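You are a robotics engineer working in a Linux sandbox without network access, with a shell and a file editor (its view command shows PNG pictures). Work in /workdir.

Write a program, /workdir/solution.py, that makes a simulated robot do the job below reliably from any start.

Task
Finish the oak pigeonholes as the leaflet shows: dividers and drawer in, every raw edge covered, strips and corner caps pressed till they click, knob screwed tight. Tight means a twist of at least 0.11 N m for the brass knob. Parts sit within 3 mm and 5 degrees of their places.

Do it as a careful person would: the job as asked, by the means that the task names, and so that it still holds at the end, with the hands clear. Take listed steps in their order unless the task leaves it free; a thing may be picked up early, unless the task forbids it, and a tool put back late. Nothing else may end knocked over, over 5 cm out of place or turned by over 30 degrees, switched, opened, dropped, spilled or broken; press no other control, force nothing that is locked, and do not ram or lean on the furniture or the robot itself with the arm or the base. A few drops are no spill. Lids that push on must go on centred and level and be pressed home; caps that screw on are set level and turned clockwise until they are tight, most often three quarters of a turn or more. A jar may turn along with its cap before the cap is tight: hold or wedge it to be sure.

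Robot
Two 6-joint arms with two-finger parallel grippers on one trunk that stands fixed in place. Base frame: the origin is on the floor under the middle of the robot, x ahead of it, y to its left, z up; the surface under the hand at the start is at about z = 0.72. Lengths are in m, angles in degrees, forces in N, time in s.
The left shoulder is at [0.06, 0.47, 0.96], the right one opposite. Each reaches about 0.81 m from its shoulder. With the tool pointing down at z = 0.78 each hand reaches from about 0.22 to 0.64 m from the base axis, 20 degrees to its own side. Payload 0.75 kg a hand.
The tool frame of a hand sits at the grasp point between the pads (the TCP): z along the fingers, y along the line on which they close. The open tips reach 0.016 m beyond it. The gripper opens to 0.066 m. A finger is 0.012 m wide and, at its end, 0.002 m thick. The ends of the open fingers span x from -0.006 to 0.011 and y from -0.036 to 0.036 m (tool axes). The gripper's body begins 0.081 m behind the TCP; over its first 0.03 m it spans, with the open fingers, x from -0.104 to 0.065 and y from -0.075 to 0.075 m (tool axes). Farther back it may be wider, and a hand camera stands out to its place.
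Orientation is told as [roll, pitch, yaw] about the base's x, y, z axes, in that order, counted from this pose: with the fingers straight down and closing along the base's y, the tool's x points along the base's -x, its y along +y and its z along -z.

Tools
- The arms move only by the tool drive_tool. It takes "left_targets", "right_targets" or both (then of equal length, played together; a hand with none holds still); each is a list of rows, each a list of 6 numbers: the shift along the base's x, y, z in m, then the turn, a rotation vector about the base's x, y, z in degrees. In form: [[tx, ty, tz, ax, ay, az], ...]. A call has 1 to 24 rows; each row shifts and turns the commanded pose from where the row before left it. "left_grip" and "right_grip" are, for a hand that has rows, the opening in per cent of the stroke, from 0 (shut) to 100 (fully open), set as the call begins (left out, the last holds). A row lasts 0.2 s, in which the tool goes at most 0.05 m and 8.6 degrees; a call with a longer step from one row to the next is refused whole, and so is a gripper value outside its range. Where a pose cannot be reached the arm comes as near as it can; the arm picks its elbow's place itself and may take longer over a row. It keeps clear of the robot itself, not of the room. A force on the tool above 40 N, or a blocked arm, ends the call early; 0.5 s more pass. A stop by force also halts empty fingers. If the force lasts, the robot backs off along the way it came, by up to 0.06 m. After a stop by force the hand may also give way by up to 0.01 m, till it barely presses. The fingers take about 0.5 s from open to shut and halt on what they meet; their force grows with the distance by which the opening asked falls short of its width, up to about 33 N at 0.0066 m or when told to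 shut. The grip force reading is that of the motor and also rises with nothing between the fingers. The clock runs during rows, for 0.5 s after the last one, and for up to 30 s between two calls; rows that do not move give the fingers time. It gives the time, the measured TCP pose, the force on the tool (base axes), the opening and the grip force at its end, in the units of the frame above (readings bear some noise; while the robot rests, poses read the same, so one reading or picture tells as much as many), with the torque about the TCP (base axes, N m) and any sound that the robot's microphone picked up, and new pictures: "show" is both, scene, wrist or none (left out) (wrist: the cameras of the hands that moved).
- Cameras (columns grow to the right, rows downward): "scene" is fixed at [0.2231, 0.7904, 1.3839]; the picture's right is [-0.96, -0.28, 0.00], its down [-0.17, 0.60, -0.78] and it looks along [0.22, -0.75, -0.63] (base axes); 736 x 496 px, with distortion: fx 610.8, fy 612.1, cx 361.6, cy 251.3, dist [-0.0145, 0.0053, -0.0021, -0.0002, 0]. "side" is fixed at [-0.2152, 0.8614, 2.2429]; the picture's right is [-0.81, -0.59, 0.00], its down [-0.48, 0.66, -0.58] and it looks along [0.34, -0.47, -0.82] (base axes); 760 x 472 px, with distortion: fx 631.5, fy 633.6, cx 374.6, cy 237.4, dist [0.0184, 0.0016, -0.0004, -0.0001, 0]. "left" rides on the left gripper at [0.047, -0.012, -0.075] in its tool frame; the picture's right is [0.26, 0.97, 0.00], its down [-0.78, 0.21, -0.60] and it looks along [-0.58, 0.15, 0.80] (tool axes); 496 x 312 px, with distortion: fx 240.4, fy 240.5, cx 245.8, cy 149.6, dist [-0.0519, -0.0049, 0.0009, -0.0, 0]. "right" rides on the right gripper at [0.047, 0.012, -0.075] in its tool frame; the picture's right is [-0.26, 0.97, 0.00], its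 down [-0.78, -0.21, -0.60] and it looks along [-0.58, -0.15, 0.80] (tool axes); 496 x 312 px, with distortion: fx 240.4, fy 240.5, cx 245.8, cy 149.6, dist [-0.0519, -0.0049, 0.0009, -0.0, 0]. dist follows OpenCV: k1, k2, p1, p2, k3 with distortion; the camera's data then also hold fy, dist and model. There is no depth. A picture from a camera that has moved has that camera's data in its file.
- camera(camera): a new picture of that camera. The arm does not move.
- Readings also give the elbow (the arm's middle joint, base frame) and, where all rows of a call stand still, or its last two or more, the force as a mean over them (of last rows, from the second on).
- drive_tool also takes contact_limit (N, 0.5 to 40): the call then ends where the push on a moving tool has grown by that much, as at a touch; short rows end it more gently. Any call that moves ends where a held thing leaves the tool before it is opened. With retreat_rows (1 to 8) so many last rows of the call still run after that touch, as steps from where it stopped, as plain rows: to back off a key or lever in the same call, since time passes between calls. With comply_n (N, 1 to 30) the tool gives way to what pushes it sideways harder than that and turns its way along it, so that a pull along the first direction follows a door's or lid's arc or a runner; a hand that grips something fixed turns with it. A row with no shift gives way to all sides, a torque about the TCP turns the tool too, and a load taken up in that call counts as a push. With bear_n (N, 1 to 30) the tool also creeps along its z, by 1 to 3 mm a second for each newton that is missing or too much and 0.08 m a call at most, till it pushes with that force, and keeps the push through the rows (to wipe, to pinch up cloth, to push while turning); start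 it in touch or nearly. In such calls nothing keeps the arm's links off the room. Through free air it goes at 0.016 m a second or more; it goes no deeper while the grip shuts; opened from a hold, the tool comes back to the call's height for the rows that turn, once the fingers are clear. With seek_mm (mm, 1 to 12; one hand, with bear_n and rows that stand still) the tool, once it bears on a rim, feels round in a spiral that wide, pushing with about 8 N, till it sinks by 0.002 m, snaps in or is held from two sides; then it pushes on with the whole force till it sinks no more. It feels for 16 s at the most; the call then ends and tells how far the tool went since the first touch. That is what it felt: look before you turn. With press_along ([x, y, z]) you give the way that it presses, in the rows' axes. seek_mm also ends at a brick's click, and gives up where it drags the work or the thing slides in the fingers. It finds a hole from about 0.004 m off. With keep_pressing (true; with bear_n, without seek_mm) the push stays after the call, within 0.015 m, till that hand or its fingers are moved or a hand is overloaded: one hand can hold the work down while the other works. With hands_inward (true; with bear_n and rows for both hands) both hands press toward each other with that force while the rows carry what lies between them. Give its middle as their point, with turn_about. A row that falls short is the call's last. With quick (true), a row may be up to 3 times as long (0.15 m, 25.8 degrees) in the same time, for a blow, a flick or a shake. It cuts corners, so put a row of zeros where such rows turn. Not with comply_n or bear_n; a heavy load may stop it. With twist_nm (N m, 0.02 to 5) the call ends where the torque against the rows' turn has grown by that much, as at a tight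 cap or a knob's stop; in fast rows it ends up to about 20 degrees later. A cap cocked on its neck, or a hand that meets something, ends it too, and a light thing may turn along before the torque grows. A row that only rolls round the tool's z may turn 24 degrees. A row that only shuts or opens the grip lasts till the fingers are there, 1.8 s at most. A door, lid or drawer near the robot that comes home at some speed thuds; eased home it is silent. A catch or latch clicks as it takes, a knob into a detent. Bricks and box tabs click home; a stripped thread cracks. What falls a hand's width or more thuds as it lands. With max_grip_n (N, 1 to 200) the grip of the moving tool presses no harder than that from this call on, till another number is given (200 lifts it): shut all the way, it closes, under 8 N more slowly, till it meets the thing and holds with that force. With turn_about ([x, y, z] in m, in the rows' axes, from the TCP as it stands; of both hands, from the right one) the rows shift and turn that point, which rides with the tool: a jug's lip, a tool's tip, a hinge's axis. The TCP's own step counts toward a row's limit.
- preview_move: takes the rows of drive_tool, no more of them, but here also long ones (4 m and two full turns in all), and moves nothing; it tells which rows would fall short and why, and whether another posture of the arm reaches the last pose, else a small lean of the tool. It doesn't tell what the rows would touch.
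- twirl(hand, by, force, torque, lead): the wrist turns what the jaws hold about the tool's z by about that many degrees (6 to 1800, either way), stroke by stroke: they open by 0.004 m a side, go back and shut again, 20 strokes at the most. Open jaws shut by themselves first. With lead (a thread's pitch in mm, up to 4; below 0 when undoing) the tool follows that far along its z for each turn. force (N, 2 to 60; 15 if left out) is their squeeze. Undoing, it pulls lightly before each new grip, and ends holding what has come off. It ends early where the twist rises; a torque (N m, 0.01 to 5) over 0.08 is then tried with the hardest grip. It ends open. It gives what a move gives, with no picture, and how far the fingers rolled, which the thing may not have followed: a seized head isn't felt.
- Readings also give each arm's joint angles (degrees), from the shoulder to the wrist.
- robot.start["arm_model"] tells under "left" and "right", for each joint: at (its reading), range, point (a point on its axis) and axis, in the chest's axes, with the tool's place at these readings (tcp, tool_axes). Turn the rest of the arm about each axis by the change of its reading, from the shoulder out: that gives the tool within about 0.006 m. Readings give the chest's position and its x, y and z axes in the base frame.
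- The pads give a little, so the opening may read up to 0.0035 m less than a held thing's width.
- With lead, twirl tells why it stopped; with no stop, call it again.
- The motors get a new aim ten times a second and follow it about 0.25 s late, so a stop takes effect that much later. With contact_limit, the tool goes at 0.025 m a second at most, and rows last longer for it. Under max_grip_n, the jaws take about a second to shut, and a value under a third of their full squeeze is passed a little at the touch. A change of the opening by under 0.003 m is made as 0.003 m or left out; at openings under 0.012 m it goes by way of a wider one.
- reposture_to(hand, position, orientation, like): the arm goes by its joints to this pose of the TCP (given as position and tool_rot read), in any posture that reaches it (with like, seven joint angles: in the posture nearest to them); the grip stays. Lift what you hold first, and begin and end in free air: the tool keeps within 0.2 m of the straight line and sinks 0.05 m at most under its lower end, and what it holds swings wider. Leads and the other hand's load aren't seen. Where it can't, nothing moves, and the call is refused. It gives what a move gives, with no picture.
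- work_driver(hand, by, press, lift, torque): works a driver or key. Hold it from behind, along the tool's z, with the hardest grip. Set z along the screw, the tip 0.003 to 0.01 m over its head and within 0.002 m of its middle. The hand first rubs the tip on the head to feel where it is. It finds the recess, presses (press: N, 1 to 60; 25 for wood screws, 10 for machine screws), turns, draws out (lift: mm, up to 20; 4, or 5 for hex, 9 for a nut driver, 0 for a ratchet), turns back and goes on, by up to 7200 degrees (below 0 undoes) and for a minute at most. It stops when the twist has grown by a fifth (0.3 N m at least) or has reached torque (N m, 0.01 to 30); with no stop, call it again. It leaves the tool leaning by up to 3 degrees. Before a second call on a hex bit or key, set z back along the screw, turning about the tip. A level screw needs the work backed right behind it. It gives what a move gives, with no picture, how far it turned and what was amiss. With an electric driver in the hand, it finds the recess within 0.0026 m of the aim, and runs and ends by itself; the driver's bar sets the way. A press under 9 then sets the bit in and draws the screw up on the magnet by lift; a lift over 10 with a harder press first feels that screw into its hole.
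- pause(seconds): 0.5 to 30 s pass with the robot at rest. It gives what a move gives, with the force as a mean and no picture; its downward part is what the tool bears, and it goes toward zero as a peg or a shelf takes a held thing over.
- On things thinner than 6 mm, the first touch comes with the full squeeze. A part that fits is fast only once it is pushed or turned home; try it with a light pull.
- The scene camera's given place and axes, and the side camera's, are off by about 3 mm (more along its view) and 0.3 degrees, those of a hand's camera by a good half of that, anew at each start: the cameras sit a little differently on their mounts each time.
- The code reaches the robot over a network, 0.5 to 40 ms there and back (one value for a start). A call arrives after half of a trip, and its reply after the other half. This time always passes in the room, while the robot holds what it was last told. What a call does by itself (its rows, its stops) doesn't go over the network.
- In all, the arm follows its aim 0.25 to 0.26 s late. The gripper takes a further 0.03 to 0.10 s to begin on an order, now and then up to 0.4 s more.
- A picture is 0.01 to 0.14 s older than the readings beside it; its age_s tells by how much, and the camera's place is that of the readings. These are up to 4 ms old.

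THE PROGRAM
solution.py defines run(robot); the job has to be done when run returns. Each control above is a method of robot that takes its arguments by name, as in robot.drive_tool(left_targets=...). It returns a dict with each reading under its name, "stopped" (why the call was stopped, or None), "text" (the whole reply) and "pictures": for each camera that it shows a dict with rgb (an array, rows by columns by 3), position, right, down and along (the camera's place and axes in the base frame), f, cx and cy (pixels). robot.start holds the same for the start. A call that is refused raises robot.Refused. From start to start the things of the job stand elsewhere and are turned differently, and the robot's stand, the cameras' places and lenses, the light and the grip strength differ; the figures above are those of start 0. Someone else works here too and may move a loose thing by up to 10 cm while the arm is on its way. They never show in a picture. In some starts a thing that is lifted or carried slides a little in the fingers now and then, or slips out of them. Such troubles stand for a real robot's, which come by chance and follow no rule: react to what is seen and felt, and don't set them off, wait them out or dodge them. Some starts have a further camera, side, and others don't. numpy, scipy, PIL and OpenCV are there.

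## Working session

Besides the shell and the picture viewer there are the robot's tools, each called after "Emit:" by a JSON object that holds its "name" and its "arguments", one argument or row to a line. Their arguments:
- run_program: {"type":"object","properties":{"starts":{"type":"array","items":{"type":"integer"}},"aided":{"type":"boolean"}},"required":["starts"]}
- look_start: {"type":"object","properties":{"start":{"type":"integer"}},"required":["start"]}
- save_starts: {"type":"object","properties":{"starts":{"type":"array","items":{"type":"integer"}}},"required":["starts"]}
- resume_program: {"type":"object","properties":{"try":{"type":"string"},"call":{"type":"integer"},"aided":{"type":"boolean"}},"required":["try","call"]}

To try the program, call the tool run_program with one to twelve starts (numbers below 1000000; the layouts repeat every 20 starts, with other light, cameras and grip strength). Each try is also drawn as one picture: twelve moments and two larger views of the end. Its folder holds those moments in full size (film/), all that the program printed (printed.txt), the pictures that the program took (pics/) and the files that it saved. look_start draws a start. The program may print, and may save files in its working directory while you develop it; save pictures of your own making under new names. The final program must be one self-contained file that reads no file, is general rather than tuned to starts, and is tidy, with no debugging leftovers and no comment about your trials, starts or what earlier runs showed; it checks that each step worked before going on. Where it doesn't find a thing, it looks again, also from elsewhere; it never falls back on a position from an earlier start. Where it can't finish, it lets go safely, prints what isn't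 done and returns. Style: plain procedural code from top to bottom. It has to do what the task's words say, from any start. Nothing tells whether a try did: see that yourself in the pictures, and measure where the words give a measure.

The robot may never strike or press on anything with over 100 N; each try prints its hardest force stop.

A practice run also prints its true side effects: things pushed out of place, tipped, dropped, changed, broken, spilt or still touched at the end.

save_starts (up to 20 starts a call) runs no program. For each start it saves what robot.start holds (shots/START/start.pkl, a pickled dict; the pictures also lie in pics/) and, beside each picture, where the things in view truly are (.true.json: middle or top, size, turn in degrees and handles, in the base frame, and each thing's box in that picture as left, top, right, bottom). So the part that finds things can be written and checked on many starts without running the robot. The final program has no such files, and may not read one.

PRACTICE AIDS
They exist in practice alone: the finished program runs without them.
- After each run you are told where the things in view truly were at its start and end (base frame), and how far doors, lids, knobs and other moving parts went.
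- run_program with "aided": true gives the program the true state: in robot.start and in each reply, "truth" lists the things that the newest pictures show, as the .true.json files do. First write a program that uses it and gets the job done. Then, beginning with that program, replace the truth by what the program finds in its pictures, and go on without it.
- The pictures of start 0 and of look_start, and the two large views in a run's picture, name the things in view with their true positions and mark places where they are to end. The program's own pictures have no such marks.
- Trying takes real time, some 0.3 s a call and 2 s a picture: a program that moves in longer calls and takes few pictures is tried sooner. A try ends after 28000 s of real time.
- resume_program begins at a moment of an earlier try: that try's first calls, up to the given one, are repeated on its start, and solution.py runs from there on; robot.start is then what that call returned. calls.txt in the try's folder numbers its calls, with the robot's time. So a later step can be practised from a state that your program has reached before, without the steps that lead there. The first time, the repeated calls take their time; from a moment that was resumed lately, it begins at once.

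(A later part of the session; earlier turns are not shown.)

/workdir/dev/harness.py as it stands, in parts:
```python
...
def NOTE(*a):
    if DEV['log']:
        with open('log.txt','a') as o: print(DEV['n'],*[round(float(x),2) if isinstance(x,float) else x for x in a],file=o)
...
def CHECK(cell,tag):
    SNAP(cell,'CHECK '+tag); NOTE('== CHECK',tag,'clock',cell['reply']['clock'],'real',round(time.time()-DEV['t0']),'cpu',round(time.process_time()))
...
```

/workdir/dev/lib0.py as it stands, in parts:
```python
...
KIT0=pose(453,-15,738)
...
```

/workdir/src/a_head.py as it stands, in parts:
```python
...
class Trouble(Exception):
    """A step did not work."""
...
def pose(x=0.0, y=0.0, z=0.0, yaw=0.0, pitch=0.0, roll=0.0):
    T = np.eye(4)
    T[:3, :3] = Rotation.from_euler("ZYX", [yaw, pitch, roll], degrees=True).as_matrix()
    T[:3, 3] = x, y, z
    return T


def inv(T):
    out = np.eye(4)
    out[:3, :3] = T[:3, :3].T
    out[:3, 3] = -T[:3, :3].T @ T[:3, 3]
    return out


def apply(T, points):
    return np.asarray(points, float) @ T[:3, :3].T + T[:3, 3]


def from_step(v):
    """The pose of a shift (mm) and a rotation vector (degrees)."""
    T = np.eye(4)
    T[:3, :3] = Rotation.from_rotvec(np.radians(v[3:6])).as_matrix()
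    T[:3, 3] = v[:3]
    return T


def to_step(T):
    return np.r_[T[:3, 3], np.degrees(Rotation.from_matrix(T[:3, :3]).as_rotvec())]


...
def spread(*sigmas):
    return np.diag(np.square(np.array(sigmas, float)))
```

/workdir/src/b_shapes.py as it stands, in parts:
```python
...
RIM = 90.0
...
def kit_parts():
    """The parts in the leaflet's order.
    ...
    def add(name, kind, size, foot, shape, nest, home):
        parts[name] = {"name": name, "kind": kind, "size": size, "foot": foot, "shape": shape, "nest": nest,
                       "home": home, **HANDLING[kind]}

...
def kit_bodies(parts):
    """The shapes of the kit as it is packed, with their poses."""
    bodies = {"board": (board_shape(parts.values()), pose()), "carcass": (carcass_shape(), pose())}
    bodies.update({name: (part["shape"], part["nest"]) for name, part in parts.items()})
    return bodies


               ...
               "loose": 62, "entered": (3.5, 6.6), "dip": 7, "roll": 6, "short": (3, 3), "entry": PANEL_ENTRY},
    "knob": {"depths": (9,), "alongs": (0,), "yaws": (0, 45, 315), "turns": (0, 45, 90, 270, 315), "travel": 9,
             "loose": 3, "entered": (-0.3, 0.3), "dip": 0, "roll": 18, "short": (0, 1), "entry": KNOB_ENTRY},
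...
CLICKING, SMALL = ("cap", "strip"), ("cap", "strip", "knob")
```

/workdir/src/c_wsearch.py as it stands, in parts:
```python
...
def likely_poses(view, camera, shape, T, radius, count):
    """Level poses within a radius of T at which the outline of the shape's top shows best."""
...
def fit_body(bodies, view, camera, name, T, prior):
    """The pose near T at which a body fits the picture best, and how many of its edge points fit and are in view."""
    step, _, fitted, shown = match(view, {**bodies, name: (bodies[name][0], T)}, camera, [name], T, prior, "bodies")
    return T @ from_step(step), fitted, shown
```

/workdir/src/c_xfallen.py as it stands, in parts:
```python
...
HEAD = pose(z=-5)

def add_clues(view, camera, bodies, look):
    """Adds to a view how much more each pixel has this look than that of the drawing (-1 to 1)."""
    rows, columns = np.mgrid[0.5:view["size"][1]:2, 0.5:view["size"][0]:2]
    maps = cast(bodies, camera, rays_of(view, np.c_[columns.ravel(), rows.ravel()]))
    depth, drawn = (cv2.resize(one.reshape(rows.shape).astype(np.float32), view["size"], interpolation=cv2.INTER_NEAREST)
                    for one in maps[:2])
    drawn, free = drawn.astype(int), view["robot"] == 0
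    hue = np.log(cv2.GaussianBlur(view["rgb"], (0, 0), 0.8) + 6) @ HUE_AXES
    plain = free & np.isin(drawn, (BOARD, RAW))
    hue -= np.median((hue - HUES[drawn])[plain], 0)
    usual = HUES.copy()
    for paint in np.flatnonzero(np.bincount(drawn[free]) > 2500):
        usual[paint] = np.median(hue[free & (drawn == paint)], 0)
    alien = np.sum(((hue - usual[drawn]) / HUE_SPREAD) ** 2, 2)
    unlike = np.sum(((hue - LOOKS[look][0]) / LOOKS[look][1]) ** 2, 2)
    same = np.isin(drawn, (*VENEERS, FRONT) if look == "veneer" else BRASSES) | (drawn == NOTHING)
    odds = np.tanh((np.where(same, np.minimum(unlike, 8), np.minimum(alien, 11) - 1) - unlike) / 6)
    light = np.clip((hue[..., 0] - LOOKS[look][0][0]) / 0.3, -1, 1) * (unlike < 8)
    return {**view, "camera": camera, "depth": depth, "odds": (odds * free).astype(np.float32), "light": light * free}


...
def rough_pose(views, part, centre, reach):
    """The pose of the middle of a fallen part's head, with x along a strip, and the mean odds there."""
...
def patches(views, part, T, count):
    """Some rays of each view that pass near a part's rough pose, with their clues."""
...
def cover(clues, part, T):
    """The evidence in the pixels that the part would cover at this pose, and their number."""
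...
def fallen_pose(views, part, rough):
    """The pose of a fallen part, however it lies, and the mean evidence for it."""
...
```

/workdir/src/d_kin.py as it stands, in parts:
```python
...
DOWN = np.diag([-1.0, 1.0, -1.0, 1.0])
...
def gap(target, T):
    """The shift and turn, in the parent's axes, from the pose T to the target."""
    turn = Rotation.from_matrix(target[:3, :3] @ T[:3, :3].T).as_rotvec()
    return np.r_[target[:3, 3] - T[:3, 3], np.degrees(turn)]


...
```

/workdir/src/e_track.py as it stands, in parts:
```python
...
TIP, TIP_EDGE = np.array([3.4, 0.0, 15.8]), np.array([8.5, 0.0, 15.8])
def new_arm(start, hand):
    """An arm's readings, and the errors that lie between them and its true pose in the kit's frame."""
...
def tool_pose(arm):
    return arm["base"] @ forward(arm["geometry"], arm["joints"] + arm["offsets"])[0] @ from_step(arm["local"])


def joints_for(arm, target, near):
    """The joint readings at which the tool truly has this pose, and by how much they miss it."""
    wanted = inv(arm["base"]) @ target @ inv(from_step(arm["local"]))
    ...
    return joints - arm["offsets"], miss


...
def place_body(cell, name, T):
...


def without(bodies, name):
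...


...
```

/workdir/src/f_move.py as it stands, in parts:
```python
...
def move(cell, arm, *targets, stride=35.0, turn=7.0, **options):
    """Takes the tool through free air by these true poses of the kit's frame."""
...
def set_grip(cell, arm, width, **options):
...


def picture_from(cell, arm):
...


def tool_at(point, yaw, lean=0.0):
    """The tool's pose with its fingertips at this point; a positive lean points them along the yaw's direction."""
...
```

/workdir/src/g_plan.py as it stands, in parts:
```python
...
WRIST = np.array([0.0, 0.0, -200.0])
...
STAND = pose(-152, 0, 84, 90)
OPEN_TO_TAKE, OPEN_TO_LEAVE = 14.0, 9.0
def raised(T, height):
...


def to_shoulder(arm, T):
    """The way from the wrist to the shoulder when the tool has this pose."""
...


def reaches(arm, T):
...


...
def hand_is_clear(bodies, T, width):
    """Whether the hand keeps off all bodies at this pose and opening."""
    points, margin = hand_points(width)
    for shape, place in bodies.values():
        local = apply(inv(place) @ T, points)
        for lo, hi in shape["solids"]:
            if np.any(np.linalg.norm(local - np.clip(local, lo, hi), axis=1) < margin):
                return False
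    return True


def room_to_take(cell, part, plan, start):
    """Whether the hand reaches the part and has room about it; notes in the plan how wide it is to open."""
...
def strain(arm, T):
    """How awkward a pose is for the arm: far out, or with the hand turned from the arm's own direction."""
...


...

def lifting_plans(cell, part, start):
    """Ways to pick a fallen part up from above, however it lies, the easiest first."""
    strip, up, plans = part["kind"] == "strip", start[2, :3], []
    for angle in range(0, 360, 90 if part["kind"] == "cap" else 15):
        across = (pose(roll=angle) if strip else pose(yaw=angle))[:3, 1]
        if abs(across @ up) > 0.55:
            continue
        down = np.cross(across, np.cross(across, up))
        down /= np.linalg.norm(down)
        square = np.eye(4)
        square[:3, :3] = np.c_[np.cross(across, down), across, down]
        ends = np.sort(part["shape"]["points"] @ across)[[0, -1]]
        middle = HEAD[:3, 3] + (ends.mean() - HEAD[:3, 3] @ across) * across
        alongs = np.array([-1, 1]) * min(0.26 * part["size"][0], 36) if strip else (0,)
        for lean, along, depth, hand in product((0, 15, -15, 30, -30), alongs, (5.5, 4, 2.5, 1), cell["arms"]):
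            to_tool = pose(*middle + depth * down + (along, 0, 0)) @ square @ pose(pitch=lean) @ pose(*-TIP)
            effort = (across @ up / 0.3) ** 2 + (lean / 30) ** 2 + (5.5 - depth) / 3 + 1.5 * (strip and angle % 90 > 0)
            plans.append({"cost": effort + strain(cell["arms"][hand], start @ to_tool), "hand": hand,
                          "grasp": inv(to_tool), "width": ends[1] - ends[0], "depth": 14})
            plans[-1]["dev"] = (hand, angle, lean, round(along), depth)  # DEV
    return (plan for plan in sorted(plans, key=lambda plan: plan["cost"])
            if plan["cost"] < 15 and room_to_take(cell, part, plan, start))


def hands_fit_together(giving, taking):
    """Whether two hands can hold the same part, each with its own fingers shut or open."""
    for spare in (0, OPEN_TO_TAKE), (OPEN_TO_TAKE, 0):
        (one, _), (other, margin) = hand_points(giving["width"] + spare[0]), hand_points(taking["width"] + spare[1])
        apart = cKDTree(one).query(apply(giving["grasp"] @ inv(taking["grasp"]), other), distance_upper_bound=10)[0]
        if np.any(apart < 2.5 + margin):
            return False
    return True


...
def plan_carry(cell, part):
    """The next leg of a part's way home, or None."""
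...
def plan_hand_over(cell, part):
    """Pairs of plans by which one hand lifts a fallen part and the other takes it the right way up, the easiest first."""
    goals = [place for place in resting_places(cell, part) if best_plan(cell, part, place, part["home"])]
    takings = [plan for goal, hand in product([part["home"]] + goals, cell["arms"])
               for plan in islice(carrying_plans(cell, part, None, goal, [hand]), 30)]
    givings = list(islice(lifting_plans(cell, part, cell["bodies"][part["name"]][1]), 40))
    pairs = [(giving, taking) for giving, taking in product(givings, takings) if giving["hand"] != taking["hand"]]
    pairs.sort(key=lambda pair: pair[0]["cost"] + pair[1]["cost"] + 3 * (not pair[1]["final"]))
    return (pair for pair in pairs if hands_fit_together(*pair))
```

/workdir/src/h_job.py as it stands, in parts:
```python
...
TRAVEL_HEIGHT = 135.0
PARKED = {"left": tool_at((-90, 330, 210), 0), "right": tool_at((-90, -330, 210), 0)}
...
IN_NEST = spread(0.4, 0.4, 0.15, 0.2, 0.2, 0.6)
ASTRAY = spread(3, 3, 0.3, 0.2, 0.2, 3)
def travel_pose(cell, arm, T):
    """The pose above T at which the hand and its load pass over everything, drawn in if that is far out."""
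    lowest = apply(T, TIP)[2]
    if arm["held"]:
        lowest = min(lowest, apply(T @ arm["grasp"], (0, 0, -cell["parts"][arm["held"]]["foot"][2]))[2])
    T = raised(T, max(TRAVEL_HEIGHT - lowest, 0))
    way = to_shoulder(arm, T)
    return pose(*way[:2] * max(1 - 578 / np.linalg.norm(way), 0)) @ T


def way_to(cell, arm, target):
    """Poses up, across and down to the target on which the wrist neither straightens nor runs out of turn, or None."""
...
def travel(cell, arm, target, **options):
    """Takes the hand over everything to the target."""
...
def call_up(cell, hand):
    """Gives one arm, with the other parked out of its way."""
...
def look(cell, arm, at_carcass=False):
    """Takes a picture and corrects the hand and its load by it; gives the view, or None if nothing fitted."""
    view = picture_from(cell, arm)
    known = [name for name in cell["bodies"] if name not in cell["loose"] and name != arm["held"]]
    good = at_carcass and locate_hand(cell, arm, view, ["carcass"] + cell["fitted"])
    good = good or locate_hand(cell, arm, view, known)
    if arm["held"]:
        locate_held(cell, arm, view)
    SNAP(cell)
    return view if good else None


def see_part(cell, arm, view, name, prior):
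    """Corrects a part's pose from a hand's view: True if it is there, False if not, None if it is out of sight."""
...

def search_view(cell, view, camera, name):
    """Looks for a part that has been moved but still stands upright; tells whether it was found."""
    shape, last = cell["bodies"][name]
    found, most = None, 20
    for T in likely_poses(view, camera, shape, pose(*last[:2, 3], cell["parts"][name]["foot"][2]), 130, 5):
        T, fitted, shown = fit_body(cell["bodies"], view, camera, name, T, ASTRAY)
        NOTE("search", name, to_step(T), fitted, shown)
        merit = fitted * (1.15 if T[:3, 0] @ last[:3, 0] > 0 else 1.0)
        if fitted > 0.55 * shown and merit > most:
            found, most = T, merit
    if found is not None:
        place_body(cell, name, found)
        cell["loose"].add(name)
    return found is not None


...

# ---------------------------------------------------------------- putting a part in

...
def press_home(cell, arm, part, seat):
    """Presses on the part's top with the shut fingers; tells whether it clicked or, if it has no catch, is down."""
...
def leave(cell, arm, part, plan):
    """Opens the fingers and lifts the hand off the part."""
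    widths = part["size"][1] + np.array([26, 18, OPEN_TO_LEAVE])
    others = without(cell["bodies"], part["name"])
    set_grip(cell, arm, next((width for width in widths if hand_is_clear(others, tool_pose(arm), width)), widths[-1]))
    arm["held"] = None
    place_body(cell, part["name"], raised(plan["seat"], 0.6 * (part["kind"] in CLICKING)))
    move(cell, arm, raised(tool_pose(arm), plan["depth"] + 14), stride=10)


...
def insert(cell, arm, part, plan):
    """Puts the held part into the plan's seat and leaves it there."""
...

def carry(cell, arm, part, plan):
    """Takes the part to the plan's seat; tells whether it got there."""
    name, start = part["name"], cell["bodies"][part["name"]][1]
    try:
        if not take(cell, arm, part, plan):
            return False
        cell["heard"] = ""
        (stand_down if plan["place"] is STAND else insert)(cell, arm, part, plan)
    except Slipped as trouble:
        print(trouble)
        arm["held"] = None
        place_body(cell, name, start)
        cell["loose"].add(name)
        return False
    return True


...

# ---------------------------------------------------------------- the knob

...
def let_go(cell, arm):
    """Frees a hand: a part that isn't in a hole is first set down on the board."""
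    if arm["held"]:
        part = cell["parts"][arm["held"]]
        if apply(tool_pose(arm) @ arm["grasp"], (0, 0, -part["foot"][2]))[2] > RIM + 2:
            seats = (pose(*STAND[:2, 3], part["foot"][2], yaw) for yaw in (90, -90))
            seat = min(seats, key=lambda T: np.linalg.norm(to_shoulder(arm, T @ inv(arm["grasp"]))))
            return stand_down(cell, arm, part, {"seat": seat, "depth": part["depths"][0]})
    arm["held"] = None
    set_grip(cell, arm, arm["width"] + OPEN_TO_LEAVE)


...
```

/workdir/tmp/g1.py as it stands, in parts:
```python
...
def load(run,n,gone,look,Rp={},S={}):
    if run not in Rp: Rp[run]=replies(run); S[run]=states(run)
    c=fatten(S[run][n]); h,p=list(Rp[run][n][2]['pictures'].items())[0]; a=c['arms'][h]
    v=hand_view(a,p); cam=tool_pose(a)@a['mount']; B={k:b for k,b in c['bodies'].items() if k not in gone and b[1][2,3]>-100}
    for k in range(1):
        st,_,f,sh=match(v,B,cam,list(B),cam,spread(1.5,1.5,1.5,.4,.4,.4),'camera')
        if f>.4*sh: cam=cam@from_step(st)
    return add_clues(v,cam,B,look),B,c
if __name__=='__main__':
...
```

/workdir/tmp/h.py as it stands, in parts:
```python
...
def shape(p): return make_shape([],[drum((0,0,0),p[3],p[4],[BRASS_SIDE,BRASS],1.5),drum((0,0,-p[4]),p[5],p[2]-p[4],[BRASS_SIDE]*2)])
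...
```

```bash
cd /workdir; python3 - <<'E'
p='src/h_job.py'; s=open(p).read()
# travel height with any grasp
s=s.replace('''        lowest = min(lowest, apply(T @ arm["grasp"], (0, 0, -cell["parts"][arm["held"]]["foot"][2]))[2])
''','''        part = cell["parts"][arm["held"]]
        lowest = min(lowest, apply(T @ arm["grasp"], (0, 0, -part["foot"][2]))[2],
                     apply(T @ arm["grasp"], part["shape"]["points"])[:, 2].min() + 10)
''')
s=s.replace('''name not in cell["loose"] and name != arm["held"]]
''','''name not in cell["loose"] | held]
''').replace('''    view = picture_from(cell, arm)
    known''','''    view, held = picture_from(cell, arm), {one["held"] for one in cell["arms"].values()}
    known''')
a=s.index('def search_view'); b=s.index('# ---------------------------------------------------------------- putting a part in')
s=s[:a]+'''# ---------------------------------------------------------------- searching for a part

NEAR, FAR = np.array([-31.0, 0.0, 66.0]), np.array([-95.0, 0.0, 200.0])
BOARD_SPOTS = [(0, -280), (0, 280), (0, -60), (0, 60), (0, -480), (0, 480)]
OUT_OF_SIGHT = pose(z=-500)


def survey(cell, point, sight, spins, tilts):
    """Views of a point from several sides, each with the point at the given place in the tool's frame."""
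    arm = call_up(cell, "left" if point[1] > 0 else "right")
    heading = np.degrees(np.arctan2(*-to_shoulder(arm, tool_at(point, 0))[1::-1]))
    for spin in spins:
        for back, tilt, lean in product((1, 1.6), tilts, (0, 15, 30, -15, 45)):
            spot = pose(*point, heading, -lean) @ pose(yaw=spin, pitch=-tilt) @ DOWN @ pose(*-back * sight)
            if (reaches(arm, spot) and all(hand_is_clear(cell["bodies"], raised(spot, z), 66) for z in (-8, 30))
                    and way_to(cell, arm, spot)):
                travel(cell, arm, spot, grip=66)
                view = look(cell, arm)
                if view:
                    yield view, tool_pose(arm) @ arm["mount"]
                break


def search_standing(cell, part, centre, facing):
    """Looks about a spot for a divider or the drawer, which may have been moved but still stands."""
    name = part["name"]
    for view, camera in survey(cell, (*centre, part["foot"][2]), FAR, (0, -50, 50), (0,)):
        found, most = None, 20
        for T in likely_poses(view, camera, part["shape"], pose(*centre, part["foot"][2]), 130, 5):
            T, fitted, shown = fit_body(cell["bodies"], view, camera, name, T, ASTRAY)
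            NOTE("search", name, to_step(T), fitted, shown)
            merit = fitted * (1.15 if T[:3, 0] @ facing > 0 else 1.0)
            if fitted > 0.55 * shown and merit > most:
                found, most = T, merit
        if found is not None:
            return found
    return None


def search_fallen(cell, part, centre):
    """Looks about a spot for a strip, a cap or the knob, first from afar and then from close by."""
    def clues(*how):
        return [add_clues(view, camera, cell["bodies"], part) for view, camera in survey(cell, *how)]

    views = clues((*centre, 40), FAR, (0, -70, 70), (0,))
    if len(views) < 2:
        return None
    rough, odds = rough_pose(views, part, centre, 220)
    NOTE("rough", part["name"], to_step(rough), odds, len(views))
    if odds < 0.5:
        return None
    views += clues(rough[:3, 3], NEAR, (0, -70, -140, 70, 140), (22, 0))
    T, odds = fallen_pose(views, part, rough_pose(views, part, rough[:2, 3], 30 + part["size"][0] / 2)[0])
    NOTE("fallen", part["name"], T[:3, 3], Rotation.from_matrix(T[:3, :3]).as_euler("ZYX", degrees=True), odds, len(views))
    return T if odds > 0.3 else None


def search(cell, name):
    """Finds a part that is missing: near where it was last, else anywhere on the board."""
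    part, last = cell["parts"][name], cell["bodies"][name][1]
    cell["loose"].add(name)
    place_body(cell, name, OUT_OF_SIGHT)
    for centre in [last[:2, 3]] + sorted(BOARD_SPOTS, key=lambda spot: np.linalg.norm(spot - last[:2, 3])):
        small = part["kind"] in SMALL
        T = search_fallen(cell, part, centre) if small else search_standing(cell, part, centre, last[:3, 0])
        if T is not None:
            break
    else:
        raise Trouble(f"the {name} is nowhere to be seen")
    # A small part that has dropped back into a slot or hole sits exactly there.
    places = [other[key] for other in cell["parts"].values() if small and other["size"] == part["size"]
              for key in ("nest", "home")]
    for place, turn in product(places, part["turns"]):
        off = to_step(inv(place @ pose(yaw=turn)) @ T)
        if part["kind"] == "strip" and np.all(np.abs(off) < (2.5, 2.5, 2, 20, 1.5, 1.5)):
            T = place @ pose(yaw=turn)
            cell["loose"].discard(name)
    place_body(cell, name, T)
    CHECK(cell, "found " + name)


def lies_fallen(cell, name):
    return name in cell["loose"] and cell["parts"][name]["kind"] in SMALL


def is_in_place(cell, arm, part):
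    """Looks whether a small part that the hand has just left is still there; searches for it if not."""
    name, T = part["name"], cell["bodies"][part["name"]][1]
    view = look(cell, arm, True)
    if not view:
        return True
    view = add_clues(view, tool_pose(arm) @ arm["mount"], without(cell["bodies"], name), part)
    merit, area = cover(patches([view], part, T @ HEAD, 4000), part, T)
    NOTE("in place", name, merit / area, area)
    if merit > 0.3 * area:
        return True
    search(cell, name)
    off = to_step(inv(T) @ cell["bodies"][name][1])
    return np.linalg.norm(off[:3]) < 3 and cell["bodies"][name][1][2, 2] > 0.96


# ---------------------------------------------------------------- taking a part

GRASP_PLAY = {None: (0.5, 0.3, 0.4, 1.2, 1.0, 0.8), "strip": (0.5, 0.3, 0.4, 1.2, 0.25, 0.8),
              "drawer": (0.5, 0.7, 0.4, 3.0, 1.0, 0.8)}
PAD_GIVE = 1.1


def still_there(cell, arm, name):
    """Looks whether the part, and the loose things about it, are where they were thought to be."""
    view = look(cell, arm)
    if not view:
        return None
    for other in [name] + sorted(cell["loose"] - {name}):
        prior = ASTRAY if other in cell["loose"] else IN_NEST
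        if not lies_fallen(cell, other) and see_part(cell, arm, view, other, prior) is False:
            search(cell, other)
            return False
    return True


def hold(cell, arm, part, plan, doubt):
    """Notes how the part sits in the shut fingers, which centre it and turn it square to their faces."""
    name = part["name"]
    off = to_step(pose(*-TIP) @ inv(tool_pose(arm)) @ cell["bodies"][name][1] @ inv(plan["grasp"]) @ pose(*TIP))
    arm["grasp"] = arm["grasped"] = pose(*TIP) @ from_step(off * (1, 0, 1, 0, 1, 0)) @ pose(*-TIP) @ plan["grasp"]
    arm["held"], arm["play"] = name, doubt ** 2 * spread(*GRASP_PLAY.get(part["kind"], GRASP_PLAY[None]))
    cell["loose"].discard(name)


def take(cell, arm, part, plan):
    """Picks the part up; tells whether that worked."""
    name, fallen = part["name"], lies_fallen(cell, part["name"])

    def above(height):
        T = cell["bodies"][name][1] @ inv(plan["grasp"])
        return pose(*height * np.cross(T[:3, 1], np.cross((0, 0, 1), T[:3, 1]))) @ T

    high = above(plan["depth"] + 35)
    travel(cell, arm, raised(high, max(115 - apply(high, TIP)[2], 0)), grip=plan["opening"])
    for height, stride in ((plan["depth"] + 14, 15), (0, 7)):
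        if still_there(cell, arm, name) is False:
            return False
        move(cell, arm, above(height), stride=stride)
    look(cell, arm)
    if np.linalg.norm(gap(above(0), tool_pose(arm))[:3]) > 1.0:
        move(cell, arm, above(0))
    for deeper in (0.3, 0.8, 1.3):
        if gap(tool_pose(arm), above(0))[2] > 0.5:
            move(cell, arm, above(-deeper))
    set_grip(cell, arm, 0)
    NOTE("grip", name, arm["width"], "of", plan["width"], gap(tool_pose(arm), above(0)))
    if abs(arm["width"] + PAD_GIVE - plan["width"]) > (1.3 if "seat" in plan else 4):
        set_grip(cell, arm, plan["opening"])
        move(cell, arm, above(plan["depth"] + 20), stride=10)
        if part["kind"] in SMALL:
            search(cell, name)
        return False
    hold(cell, arm, part, plan, 2.5 if fallen else 1)
    move(cell, arm, raised(tool_pose(arm), 20), stride=5)
    return True


# ---------------------------------------------------------------- handing a part over

MEETING_SPOTS = np.array(list(product((-130, -60), (-90, 0, 90), (210, 250, 290))), float)
STAND_OFF = 70.0


def meeting_pose(cell, part, giving, taking):
    """A pose of the part in mid-air at which both hands hold it with ease and both cameras see the carcass, or None."""
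    poses = np.tile(np.eye(4), (len(MEETING_SPOTS), 1500, 1, 1))
    poses[..., :3, :3], poses[..., :3, 3] = Rotation.random(1500, 0).as_matrix(), MEETING_SPOTS[:, None]
    poses = poses.reshape(-1, 4, 4)
    cost = 99.0 * (poses[:, 2, 3] - np.abs(poses[:, 2, 0]) * part["size"][0] / 2 < TRAVEL_HEIGHT)
    for plan in giving, taking:
        arm, tools = cell["arms"][plan["hand"]], poses @ inv(plan["grasp"])
        wrists, cameras = tools[:, :3, :3] @ WRIST + tools[:, :3, 3], tools @ arm["mount"]
        shoulder = apply(arm["base"], arm["geometry"]["points"][1])
        sight = (0, 0, RIM) - cameras[:, :3, 3]
        cost += 6 * (1 - np.sum(sight * cameras[:, :3, 2], 1) / np.linalg.norm(sight, axis=1))
        cost += ((np.linalg.norm(wrists - shoulder, axis=1) - 440) / 120) ** 2
        cost += 99 * ((wrists[:, 2] < 200) | ((wrists[:, 1] - poses[:, 1, 3]) * np.sign(shoulder[1]) < 80))
    giver, taker = cell["arms"][giving["hand"]], cell["arms"][taking["hand"]]
    for index in np.argsort(cost)[:min(np.sum(cost < 9), 600)]:
        giver_at, taker_at = (poses[index] @ inv(plan["grasp"]) for plan in (giving, taking))
        if (all(reaches(arm, T) and reaches(arm, T @ pose(z=-STAND_OFF)) and hand_is_clear(cell["bodies"], raised(T, -25), 40)
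                for arm, T in ((giver, giver_at), (taker, taker_at)))
                and way_to(cell, giver, giver_at) and way_to(cell, taker, taker_at @ pose(z=-STAND_OFF))):
            NOTE("meet", cost[index], to_step(poses[index]))
            return poses[index]
    return None


def hand_over(cell, part, giving, taking):
    """Passes the held part to the other hand; tells whether that one has it."""
    giver, taker = cell["arms"][giving["hand"]], cell["arms"][taking["hand"]]

    def before(distance):
        return cell["bodies"][part["name"]][1] @ inv(taking["grasp"]) @ pose(z=-distance)

    move(cell, giver, travel_pose(cell, giver, tool_pose(giver)))
    look(cell, giver)
    meeting = meeting_pose(cell, part, {**giving, "grasp": giver["grasp"]}, taking)
    if meeting is None:
        raise Trouble(f"the hands can't meet to turn the {part['name']} over")
    travel(cell, giver, meeting @ inv(giver["grasp"]))
    look(cell, giver)
    travel(cell, taker, before(STAND_OFF), grip=taking["width"] + OPEN_TO_TAKE)
    for distance in (22, 0):
        look(cell, taker)
        move(cell, taker, before(distance), stride=8)
    look(cell, taker)
    for _ in range(2):
        if np.linalg.norm(gap(before(0), tool_pose(taker))[:3]) > 1.0:
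            move(cell, taker, before(0))
    set_grip(cell, taker, 0)
    NOTE("taken over", taker["width"], gap(tool_pose(taker), before(0)))
    hold(cell, taker, part, taking, 2.5)
    giver["held"] = None
    set_grip(cell, giver, giving["width"] + OPEN_TO_TAKE)
    move(cell, giver, tool_pose(giver) @ pose(z=-STAND_OFF), stride=10)
    travel(cell, giver, PARKED[giver["hand"]])
    look(cell, taker)


'''+s[b:]
a=s.index('def carry'); b=s.index('# ---------------------------------------------------------------- the knob')
s=s[:a]+'''def carry(cell, part):
    """Takes the part a leg of its way home; gives the plan by which it was put down, or None if it didn't get there."""
    name, start = part["name"], cell["bodies"][part["name"]][1]
    lifting = plan = plan_carry(cell, part)
    if not plan and lies_fallen(cell, name):
        lifting, plan = next(plan_hand_over(cell, part), (None, None))
    if not plan:
        raise Trouble(f"no hand can take the {name} to its place")
    NOTE("PLAN", name, lifting["dev"], plan["dev"], plan["final"])
    try:
        if not take(cell, call_up(cell, lifting["hand"]), part, lifting):
            return None
        if lifting is not plan:
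            hand_over(cell, part, lifting, plan)
        cell["heard"] = ""
        (stand_down if plan["place"] is STAND else insert)(cell, cell["arms"][plan["hand"]], part, plan)
    except Slipped as trouble:
        print(trouble)
        for arm in cell["arms"].values():
            arm["held"] = None
        if part["kind"] not in SMALL:
            place_body(cell, name, start)
        search(cell, name)
        return None
    return plan


def fit_part(cell, part):
    """Takes a part home, by way of the other hand where one doesn't reach."""
    name = part["name"]
    for _ in range(8):
        plan = carry(cell, part)
        if not plan:
            continue
        arm = cell["arms"][plan["hand"]]
        if part["kind"] in CLICKING and "snap" in cell["heard"]:
            twin = next(other for other in cell["parts"].values() if other["home"] is plan["place"])
            twin["home"], part["home"] = part["home"], twin["home"]
        elif not plan["final"] or part["kind"] in SMALL and not is_in_place(cell, arm, part):
            CHECK(cell, "staged " + name)
            continue
        elif part["kind"] in ("cap", "strip", "drawer") and not press_home(cell, arm, part, plan["seat"]):
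            continue
        place_body(cell, name, plan["seat"])
        cell["loose"].discard(name)
        cell["fitted"].append(name)
        return
    raise Trouble(f"the {name} doesn't get home")


'''+s[b:]
s=s.replace('''raised(plan["seat"], 0.6 * (part["kind"] in CLICKING)))''','''raised(plan["seat"], (part["travel"] - part["loose"]) * (part["kind"] in SMALL)))''')
open(p,'w').write(s)
p='src/c_xfallen.py'; s=open(p).read()
s=s.replace('''def add_clues(view, camera, bodies, look):
    """Adds to a view how much more each pixel has this look than that of the drawing (-1 to 1)."""
''','''def add_clues(view, camera, bodies, part):
    """Adds to a view how much more each pixel looks like the part than like the drawing (-1 to 1)."""
    look = "veneer" if part["kind"] == "strip" else "brass"
''')
open(p,'w').write(s)
s=open('tmp/g1.py').read()
open('tmp/g1.py','w').write(s.replace("add_clues(v,cam,B,look)","add_clues(v,cam,B,{'kind':'strip' if look=='veneer' else 'cap'})"))
E
cat > tmp/h1.py <<'E'
import sys; sys.path.insert(0,'/workdir/dev')
from lib0 import *
import lib0
st=pickle.load(open('shots/3/start.pkl','rb'))
def world(upto):
    parts=kit_parts()
    cell={'parts':parts,'bodies':kit_bodies(parts),'arms':{h:new_arm(st,h) for h in('left','right')},'fitted':[],'loose':{'drawer'}}
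    for h,a in cell['arms'].items(): a['base']=inv(KIT0); a['joints']=joints_for(a,PARKED[h],np.array([40.,20,80,0,70,40]))[0]
    for n,p in parts.items():
        if n==upto: break
        place_body(cell,n,p['home']); cell['fitted'].append(n)
    return cell
def lying(part,x,y,yaw,pitch,roll,floor=0):
    T=pose(x,y,0,yaw,pitch,roll); return raised(T,floor-apply(T,part['shape']['points'])[:,2].min())
def trial(name,x,y,yaw,pitch,roll,floor=0):
    cell=world(name); part=cell['parts'][name]; T=lying(part,x,y,yaw,pitch,roll,floor); place_body(cell,name,T); cell['loose'].add(name)
    t=time.time(); plan=plan_carry(cell,part); o=f'{name:21s}{(x,y,yaw,pitch,roll)} '
    if plan: print(o,'direct',plan['dev'],plan['final'],round(time.time()-t,1)); return
    g,k=next(plan_hand_over(cell,part),(None,None))
    if not g: print(o,'NO PAIR',len(list(islice(lifting_plans(cell,part,T),40))),round(time.time()-t,1)); return
    a=cell['arms'][g['hand']]; a['held']=name; a['grasp']=g['grasp']; P=travel_pose(cell,a,T@inv(g['grasp'])); a['joints']=joints_for(a,P,np.array([40.,20,80,0,70,40]))[0]
    t1=time.time(); N=[]; lib0.NOTE=lambda *a: N.append(a); H=meeting_pose(cell,part,g,k)
    if H is not None:
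        js=[joints_for(cell['arms'][p['hand']],H@inv(p['grasp']),np.array([40.,20,80,0,70,40]))[0].round().astype(int).tolist() for p in(g,k)]
    print(o,g['dev'],round(g['opening']-g['width']),k['dev'],k['final'],'NO MEET' if H is None else (round(N[0][1],1),H[:3,3].astype(int).tolist(),js),round(t1-t,1),round(time.time()-t1,1))
if __name__=='__main__':
    for name,x,y,floor in(('far strip',-5,-264,0),('left wall strip',-55,-264,0),('middle divider strip',110,-340,0)):
        for roll in(45,90,-90,180): trial(name,x,y,0,0,roll,floor)
    for name in('far right cap','far left cap'):
        for yaw,pitch in((0,90),(70,90),(160,90),(250,90),(20,180),(30,58),(200,58)): trial(name,-80,370,yaw,pitch,0)
    for yaw,pitch in((0,90),(70,90),(20,180)): trial('knob',-80,270,yaw,pitch,0)
E
python3 tmp/h1.py
```

```text
far strip            (-5, -264, 0, 0, 45)  NO PAIR 0 7.9
far strip            (-5, -264, 0, 0, 90)  NO PAIR 0 7.6
far strip            (-5, -264, 0, 0, -90)  NO PAIR 0 7.9
far strip            (-5, -264, 0, 0, 180)  NO PAIR 0 7.4
left wall strip      (-55, -264, 0, 0, 45)  NO PAIR 0 9.4
left wall strip      (-55, -264, 0, 0, 90)  ('right', 285, 0, 36, 2.5) 9 ('left', 6.4, 0, 10, 0, 0) True (np.float64(1.8), [-60, 0, 250], [[58, 12, 105, -37, 22, 219], [63, 21, 109, -137, 34, 13]]) 5.5 0.2
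left wall strip      (-55, -264, 0, 0, -90)  ('right', 75, 0, 36, 2.5) 9 ('left', 6.4, 0, 10, 0, 0) True (np.float64(0.3), [-130, 0, 210], [[47, 19, 93, 38, 42, 19], [60, 17, 95, 6, 30, 60]]) 4.9 0.0
left wall strip      (-55, -264, 0, 0, 180)  NO PAIR 0 7.7
middle divider strip (110, -340, 0, 0, 45)  NO PAIR 2 6.0
middle divider strip (110, -340, 0, 0, 90)  NO PAIR 0 5.1
middle divider strip (110, -340, 0, 0, -90)  NO PAIR 0 4.9
middle divider strip (110, -340, 0, 0, 180)  NO PAIR 0 4.8
far right cap        (-80, 370, 0, 90, 0)  NO PAIR 15 6.7
far right cap        (-80, 370, 70, 90, 0)  direct ('left', 7.7, 0, 40, 0, 270) False 0.8
far right cap        (-80, 370, 160, 90, 0)  ('left', 180, 30, 0, 4) 14 ('right', 7.7, 90, 15, 0, 270) True (np.float64(1.1), [-60, 0, 210], [[44, 24, 102, 97, 33, 58], [44, 19, 104, 86, 28, -28]]) 3.5 0.1
far right cap        (-80, 370, 250, 90, 0)  ('left', 180, 30, 0, 4) 14 ('right', 7.7, 90, 15, 0, 270) True (np.float64(1.1), [-60, 0, 210], [[44, 24, 102, 97, 33, 58], [44, 19, 104, 86, 28, -28]]) 4.7 0.1
far right cap        (-80, 370, 20, 180, 0)  ('left', 0, 0, 0, 4) 14 ('right', 7.7, 90, 15, 0, 270) True (np.float64(2.0), [-60, 0, 210], [[42, 29, 105, 122, 49, -42], [34, 36, 97, 103, 69, 55]]) 3.5 0.1
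far right cap        (-80, 370, 30, 58, 0)  direct ('left', 7.7, 0, 15, 0, 270) False 0.3
far right cap        (-80, 370, 200, 58, 0)  direct ('left', 7.7, 0, 5, 0, 270) False 0.3
far left cap         (-80, 370, 0, 90, 0)  NO PAIR 15 2.8
far left cap         (-80, 370, 70, 90, 0)  direct ('left', 7.7, 0, 40, 0, 0) True 0.2
far left cap         (-80, 370, 160, 90, 0)  ('left', 180, 15, 0, 1) 14 ('right', 7.7, 180, 35, 0, 270) False (np.float64(3.6), [-60, 0, 250], [[38, 35, 99, 120, 68, 22], [47, 15, 95, 40, 32, -77]]) 2.5 0.1
far left cap         (-80, 370, 250, 90, 0)  ('left', 180, 30, 0, 4) 14 ('right', 7.7, 180, 40, 0, 270) False (np.float64(4.6), [-60, 0, 210], [[35, 43, 85, 98, 74, 80], [40, 24, 110, 116, 47, -108]]) 3.2 0.1
far left cap         (-80, 370, 20, 180, 0)  ('left', 0, 0, 0, 4) 14 ('right', 7.7, 90, 35, 0, 0) False (np.float64(1.6), [-60, 0, 210], [[37, 35, 95, 105, 62, -39], [40, 22, 102, 87, 40, 72]]) 2.5 0.1
far left cap         (-80, 370, 30, 58, 0)  direct ('left', 7.7, 0, 20, 0, 0) True 0.0
far left cap         (-80, 370, 200, 58, 0)  direct ('left', 7.7, 0, 20, 0, 0) True 0.1
knob                 (-80, 270, 0, 90, 0)  NO PAIR 40 5.8
knob                 (-80, 270, 70, 90, 0)  NO PAIR 40 6.6
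knob                 (-80, 270, 20, 180, 0)  ('left', 60, 0, 0, 4) 14 ('right', 9, 0, 5, 0, 45) True (np.float64(3.8), [-60, 0, 250], [[43, 29, 109, 138, 61, 46], [35, 30, 99, 107, 66, -53]]) 1.8 0.2
```

```bash
cd /workdir; python3 - <<'E'
p='src/g_plan.py'; s=open(p).read()
a=s.index('def lifting_plans'); b=s.index('def hands_fit_together')
s=s[:a]+'''def odd_grips(part, up):
    """Tool poses in the part's frame that pinch it from about above, with the width there and the effort they take."""
    strip, points = part["kind"] == "strip", part["shape"]["points"] - HEAD[:3, 3]
    for angle, depth in product(range(0, 360, 90 if part["kind"] == "cap" else 15), (5.5, 3.8, 2, -2.5, -4)):
        across = (pose(roll=angle) if strip else pose(yaw=angle))[:3, 1]
        tilt, askew = abs(across @ up), strip and angle % 90 > 0
        if tilt > (0.15 if askew else 0.8):
            continue
        down = np.cross(across, np.cross(across, up)) / np.sqrt(1 - tilt ** 2)
        # The widest place between the fingers has to lie well up on their pads.
        spans = [points[points @ down < level] @ across for level in (depth - 2, depth + 0.3)]
        if not len(spans[0]) or np.ptp(spans[1]) > np.ptp(spans[0]) + 0.2 or depth < 0 and not strip:
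            continue
        square = HEAD @ pose(*depth * down + (spans[1].min() + spans[1].max()) / 2 * across)
        square[:3, :3] = np.c_[np.cross(across, down), across, down]
        alongs = np.array([-1, 1]) * min(0.26 * part["size"][0], 36) if strip else (0,)
        for lean, along in product((0, 15, -15, 30, -30, 42, -42), alongs):
            effort = (tilt / 0.6) ** 2 + (lean / 30) ** 2 + (5.5 - depth) / 5 + 1.5 * askew
            yield pose(along) @ square @ pose(pitch=lean) @ pose(*-TIP), np.ptp(spans[1]), effort, (angle, lean, round(along), depth)


def lifting_plans(cell, part):
    """Ways to pick a fallen part up, however it lies, the easiest first."""
    start = cell["bodies"][part["name"]][1]
    plans = [{"cost": effort + strain(arm, start @ to_tool), "hand": hand, "grasp": inv(to_tool), "width": width, "depth": 14, "dev": (hand, *dev)}
             for to_tool, width, effort, dev in odd_grips(part, start[2, :3]) for hand, arm in cell["arms"].items()]
    plans = [plan for plan in plans if plan["cost"] < 12 and room_to_take(cell, part, plan, start)]
    for plan in plans:
        plan["cost"] += (OPEN_TO_TAKE + plan["width"] - plan["opening"]) / 4
    return plans


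'''+s[b:]
s=s.replace('''    givings = list(islice(lifting_plans(cell, part, cell["bodies"][part["name"]][1]), 40))
    pairs = [(giving, taking) for giving, taking in product(givings, takings) if giving["hand"] != taking["hand"]]
''','''    pairs = [pair for pair in product(lifting_plans(cell, part), takings) if pair[0]["hand"] != pair[1]["hand"]]
''')
s=s.replace('''    for shape, place in bodies.values():
        local = apply(inv(place) @ T, points)
        for lo, hi in shape["solids"]:
            if np.any(np.linalg.norm(local - np.clip(local, lo, hi), axis=1) < margin):
                return False
''','''    for shape, place in bodies.values():
        local = apply(inv(place) @ T, points)
        least, most = local.min(0) - 4, local.max(0) + 4
        for lo, hi in shape["solids"]:
            if np.all(lo < most) and np.all(hi > least) and np.any(np.linalg.norm(local - np.clip(local, lo, hi), axis=1) < margin):
                return False
''')
open(p,'w').write(s)
p='src/b_shapes.py'; s=open(p).read()
s=s.replace('''"yaws": (0, 45, 315), "turns": (0, 45, 90, 270, 315)''','''"yaws": range(0, 360, 45), "turns": range(0, 360, 45)''')
open(p,'w').write(s)
s=open('tmp/h1.py').read()
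open('tmp/h1.py','w').write(s.replace("len(list(islice(lifting_plans(cell,part,T),40)))","[p['dev'] for p in lifting_plans(cell,part)][:12]"))
E
python3 tmp/h1.py; python3 tmp/p.py | tail -1
```

```text
far strip            (-5, -264, 0, 0, 45)  NO PAIR [] 5.9
far strip            (-5, -264, 0, 0, 90)  ('right', 270, 0, 36, -4) 9 ('left', 6.4, 0, 5, 0, 180) False (np.float64(2.0), [-60, 0, 250], [[50, 10, 106, 24, 19, 157], [65, 23, 108, -135, 41, 12]]) 2.9 0.5
far strip            (-5, -264, 0, 0, -90)  NO PAIR [] 3.8
far strip            (-5, -264, 0, 0, 180)  NO PAIR [] 3.3
left wall strip      (-55, -264, 0, 0, 45)  NO PAIR [] 7.0
left wall strip      (-55, -264, 0, 0, 90)  ('right', 270, 0, 36, -2.5) 14 ('left', 6.4, 180, 0, 0, 180) True (np.float64(2.6), [-60, 0, 210], [[66, 19, 107, -82, 24, -31], [44, 26, 88, 59, 39, -35]]) 3.2 0.1
left wall strip      (-55, -264, 0, 0, -90)  ('right', 90, 0, 36, -2.5) 14 ('left', 6.4, 180, 0, 0, 180) True (np.float64(2.8), [-60, 0, 210], [[37, 27, 88, 65, 46, -8], [50, 27, 78, 25, 46, -142]]) 2.8 0.1
left wall strip      (-55, -264, 0, 0, 180)  ('right', 180, 0, 36, -4) 14 ('left', 6.4, 180, 0, 0, 180) True (np.float64(6.0), [-60, 0, 210], [[30, 45, 77, 96, 81, -66], [48, 31, 111, 152, 55, 73]]) 2.7 0.1
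middle divider strip (110, -340, 0, 0, 45)  NO PAIR [] 4.4
middle divider strip (110, -340, 0, 0, 90)  NO PAIR [] 2.0
middle divider strip (110, -340, 0, 0, -90)  NO PAIR [] 1.9
middle divider strip (110, -340, 0, 0, 180)  ('right', 180, 0, 20, -4) 14 ('left', 6.4, 0, 20, 0, 180) True (np.float64(1.1), [-60, 0, 250], [[33, 32, 102, 112, 68, -1], [46, 21, 107, 127, 34, -4]]) 1.5 0.1
far right cap        (-80, 370, 0, 90, 0)  NO PAIR [('left', 0, 0, 0, 5.5), ('left', 0, 15, 0, 5.5), ('left', 0, 0, 0, 3.8), ('left', 0, 15, 0, 3.8), ('left', 0, 30, 0, 3.8), ('left', 0, 42, 0, 3.8), ('left', 0, 0, 0, 2), ('left', 0, 15, 0, 2), ('left', 0, 30, 0, 2), ('left', 0, 42, 0, 2), ('left', 180, 0, 0, 5.5), ('left', 180, 0, 0, 3.8)] 6.5
far right cap        (-80, 370, 70, 90, 0)  direct ('left', 7.7, 0, 40, 0, 270) False 0.9
far right cap        (-80, 370, 160, 90, 0)  ('left', 180, 30, 0, 3.8) 14 ('right', 7.7, 90, 15, 0, 270) True (np.float64(1.1), [-60, 0, 210], [[44, 24, 102, 97, 33, 58], [44, 19, 104, 86, 28, -28]]) 3.5 0.1
far right cap        (-80, 370, 250, 90, 0)  ('left', 180, 30, 0, 3.8) 14 ('right', 7.7, 90, 15, 0, 270) True (np.float64(1.1), [-60, 0, 210], [[44, 24, 102, 97, 33, 58], [44, 19, 104, 86, 28, -28]]) 5.4 0.1
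far right cap        (-80, 370, 20, 180, 0)  ('left', 0, 0, 0, 3.8) 14 ('right', 7.7, 90, 15, 0, 270) True (np.float64(2.0), [-60, 0, 210], [[41, 29, 105, 122, 49, -42], [34, 36, 97, 103, 69, 55]]) 3.8 0.1
far right cap        (-80, 370, 30, 58, 0)  direct ('left', 7.7, 0, 15, 0, 270) False 0.3
far right cap        (-80, 370, 200, 58, 0)  direct ('left', 7.7, 0, 5, 0, 270) False 0.4
far left cap         (-80, 370, 0, 90, 0)  NO PAIR [('left', 0, 0, 0, 5.5), ('left', 0, 15, 0, 5.5), ('left', 0, 0, 0, 3.8), ('left', 0, 15, 0, 3.8), ('left', 0, 30, 0, 3.8), ('left', 0, 42, 0, 3.8), ('left', 0, 0, 0, 2), ('left', 0, 15, 0, 2), ('left', 0, 30, 0, 2), ('left', 0, 42, 0, 2), ('left', 180, 0, 0, 5.5), ('left', 180, 0, 0, 3.8)] 3.0
far left cap         (-80, 370, 70, 90, 0)  direct ('left', 7.7, 0, 40, 0, 0) True 0.2
far left cap         (-80, 370, 160, 90, 0)  ('left', 180, 15, 0, 2) 14 ('right', 7.7, 180, 40, 0, 270) False (np.float64(3.5), [-60, 0, 210], [[36, 40, 92, 106, 68, 23], [48, 17, 110, 113, 17, -149]]) 2.8 0.1
far left cap         (-80, 370, 250, 90, 0)  ('left', 180, 15, 0, 2) 14 ('right', 7.7, 180, 40, 0, 270) False (np.float64(3.5), [-60, 0, 210], [[36, 40, 92, 106, 68, 23], [48, 17, 110, 113, 17, -149]]) 3.7 0.1
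far left cap         (-80, 370, 20, 180, 0)  ('left', 0, 0, 0, 3.8) 14 ('right', 7.7, 90, 35, 0, 0) False (np.float64(1.6), [-60, 0, 210], [[37, 35, 95, 105, 62, -39], [40, 22, 102, 87, 40, 72]]) 2.9 0.1
far left cap         (-80, 370, 30, 58, 0)  direct ('left', 7.7, 0, 20, 0, 0) True 0.0
far left cap         (-80, 370, 200, 58, 0)  direct ('left', 7.7, 0, 20, 0, 0) True 0.1
knob                 (-80, 270, 0, 90, 0)  ('left', 0, -15, 0, 5.5) 14 ('right', 9, 90, 5, 0, 315) True (np.float64(2.4), [-60, 0, 210], [[47, 28, 79, 35, 48, -46], [36, 31, 91, 80, 57, -15]]) 4.0 0.1
knob                 (-80, 270, 70, 90, 0)  ('left', 0, -15, 0, 5.5) 14 ('right', 9, 90, 5, 0, 315) True (np.float64(2.4), [-60, 0, 210], [[47, 28, 79, 35, 48, -46], [36, 31, 91, 80, 57, -15]]) 6.2 0.1
knob                 (-80, 270, 20, 180, 0)  ('left', 60, 0, 0, 3.8) 14 ('right', 9, 0, 5, 0, 45) True (np.float64(3.8), [-60, 0, 250], [[43, 29, 109, 138, 61, 46], [35, 30, 99, 107, 66, -53]]) 5.4 0.2
knob                   0.26 ('left', 9, 315, 15, 0, 0) [-66.   0.] ['3/4/71', '3/10/37', '3/14/18']
```

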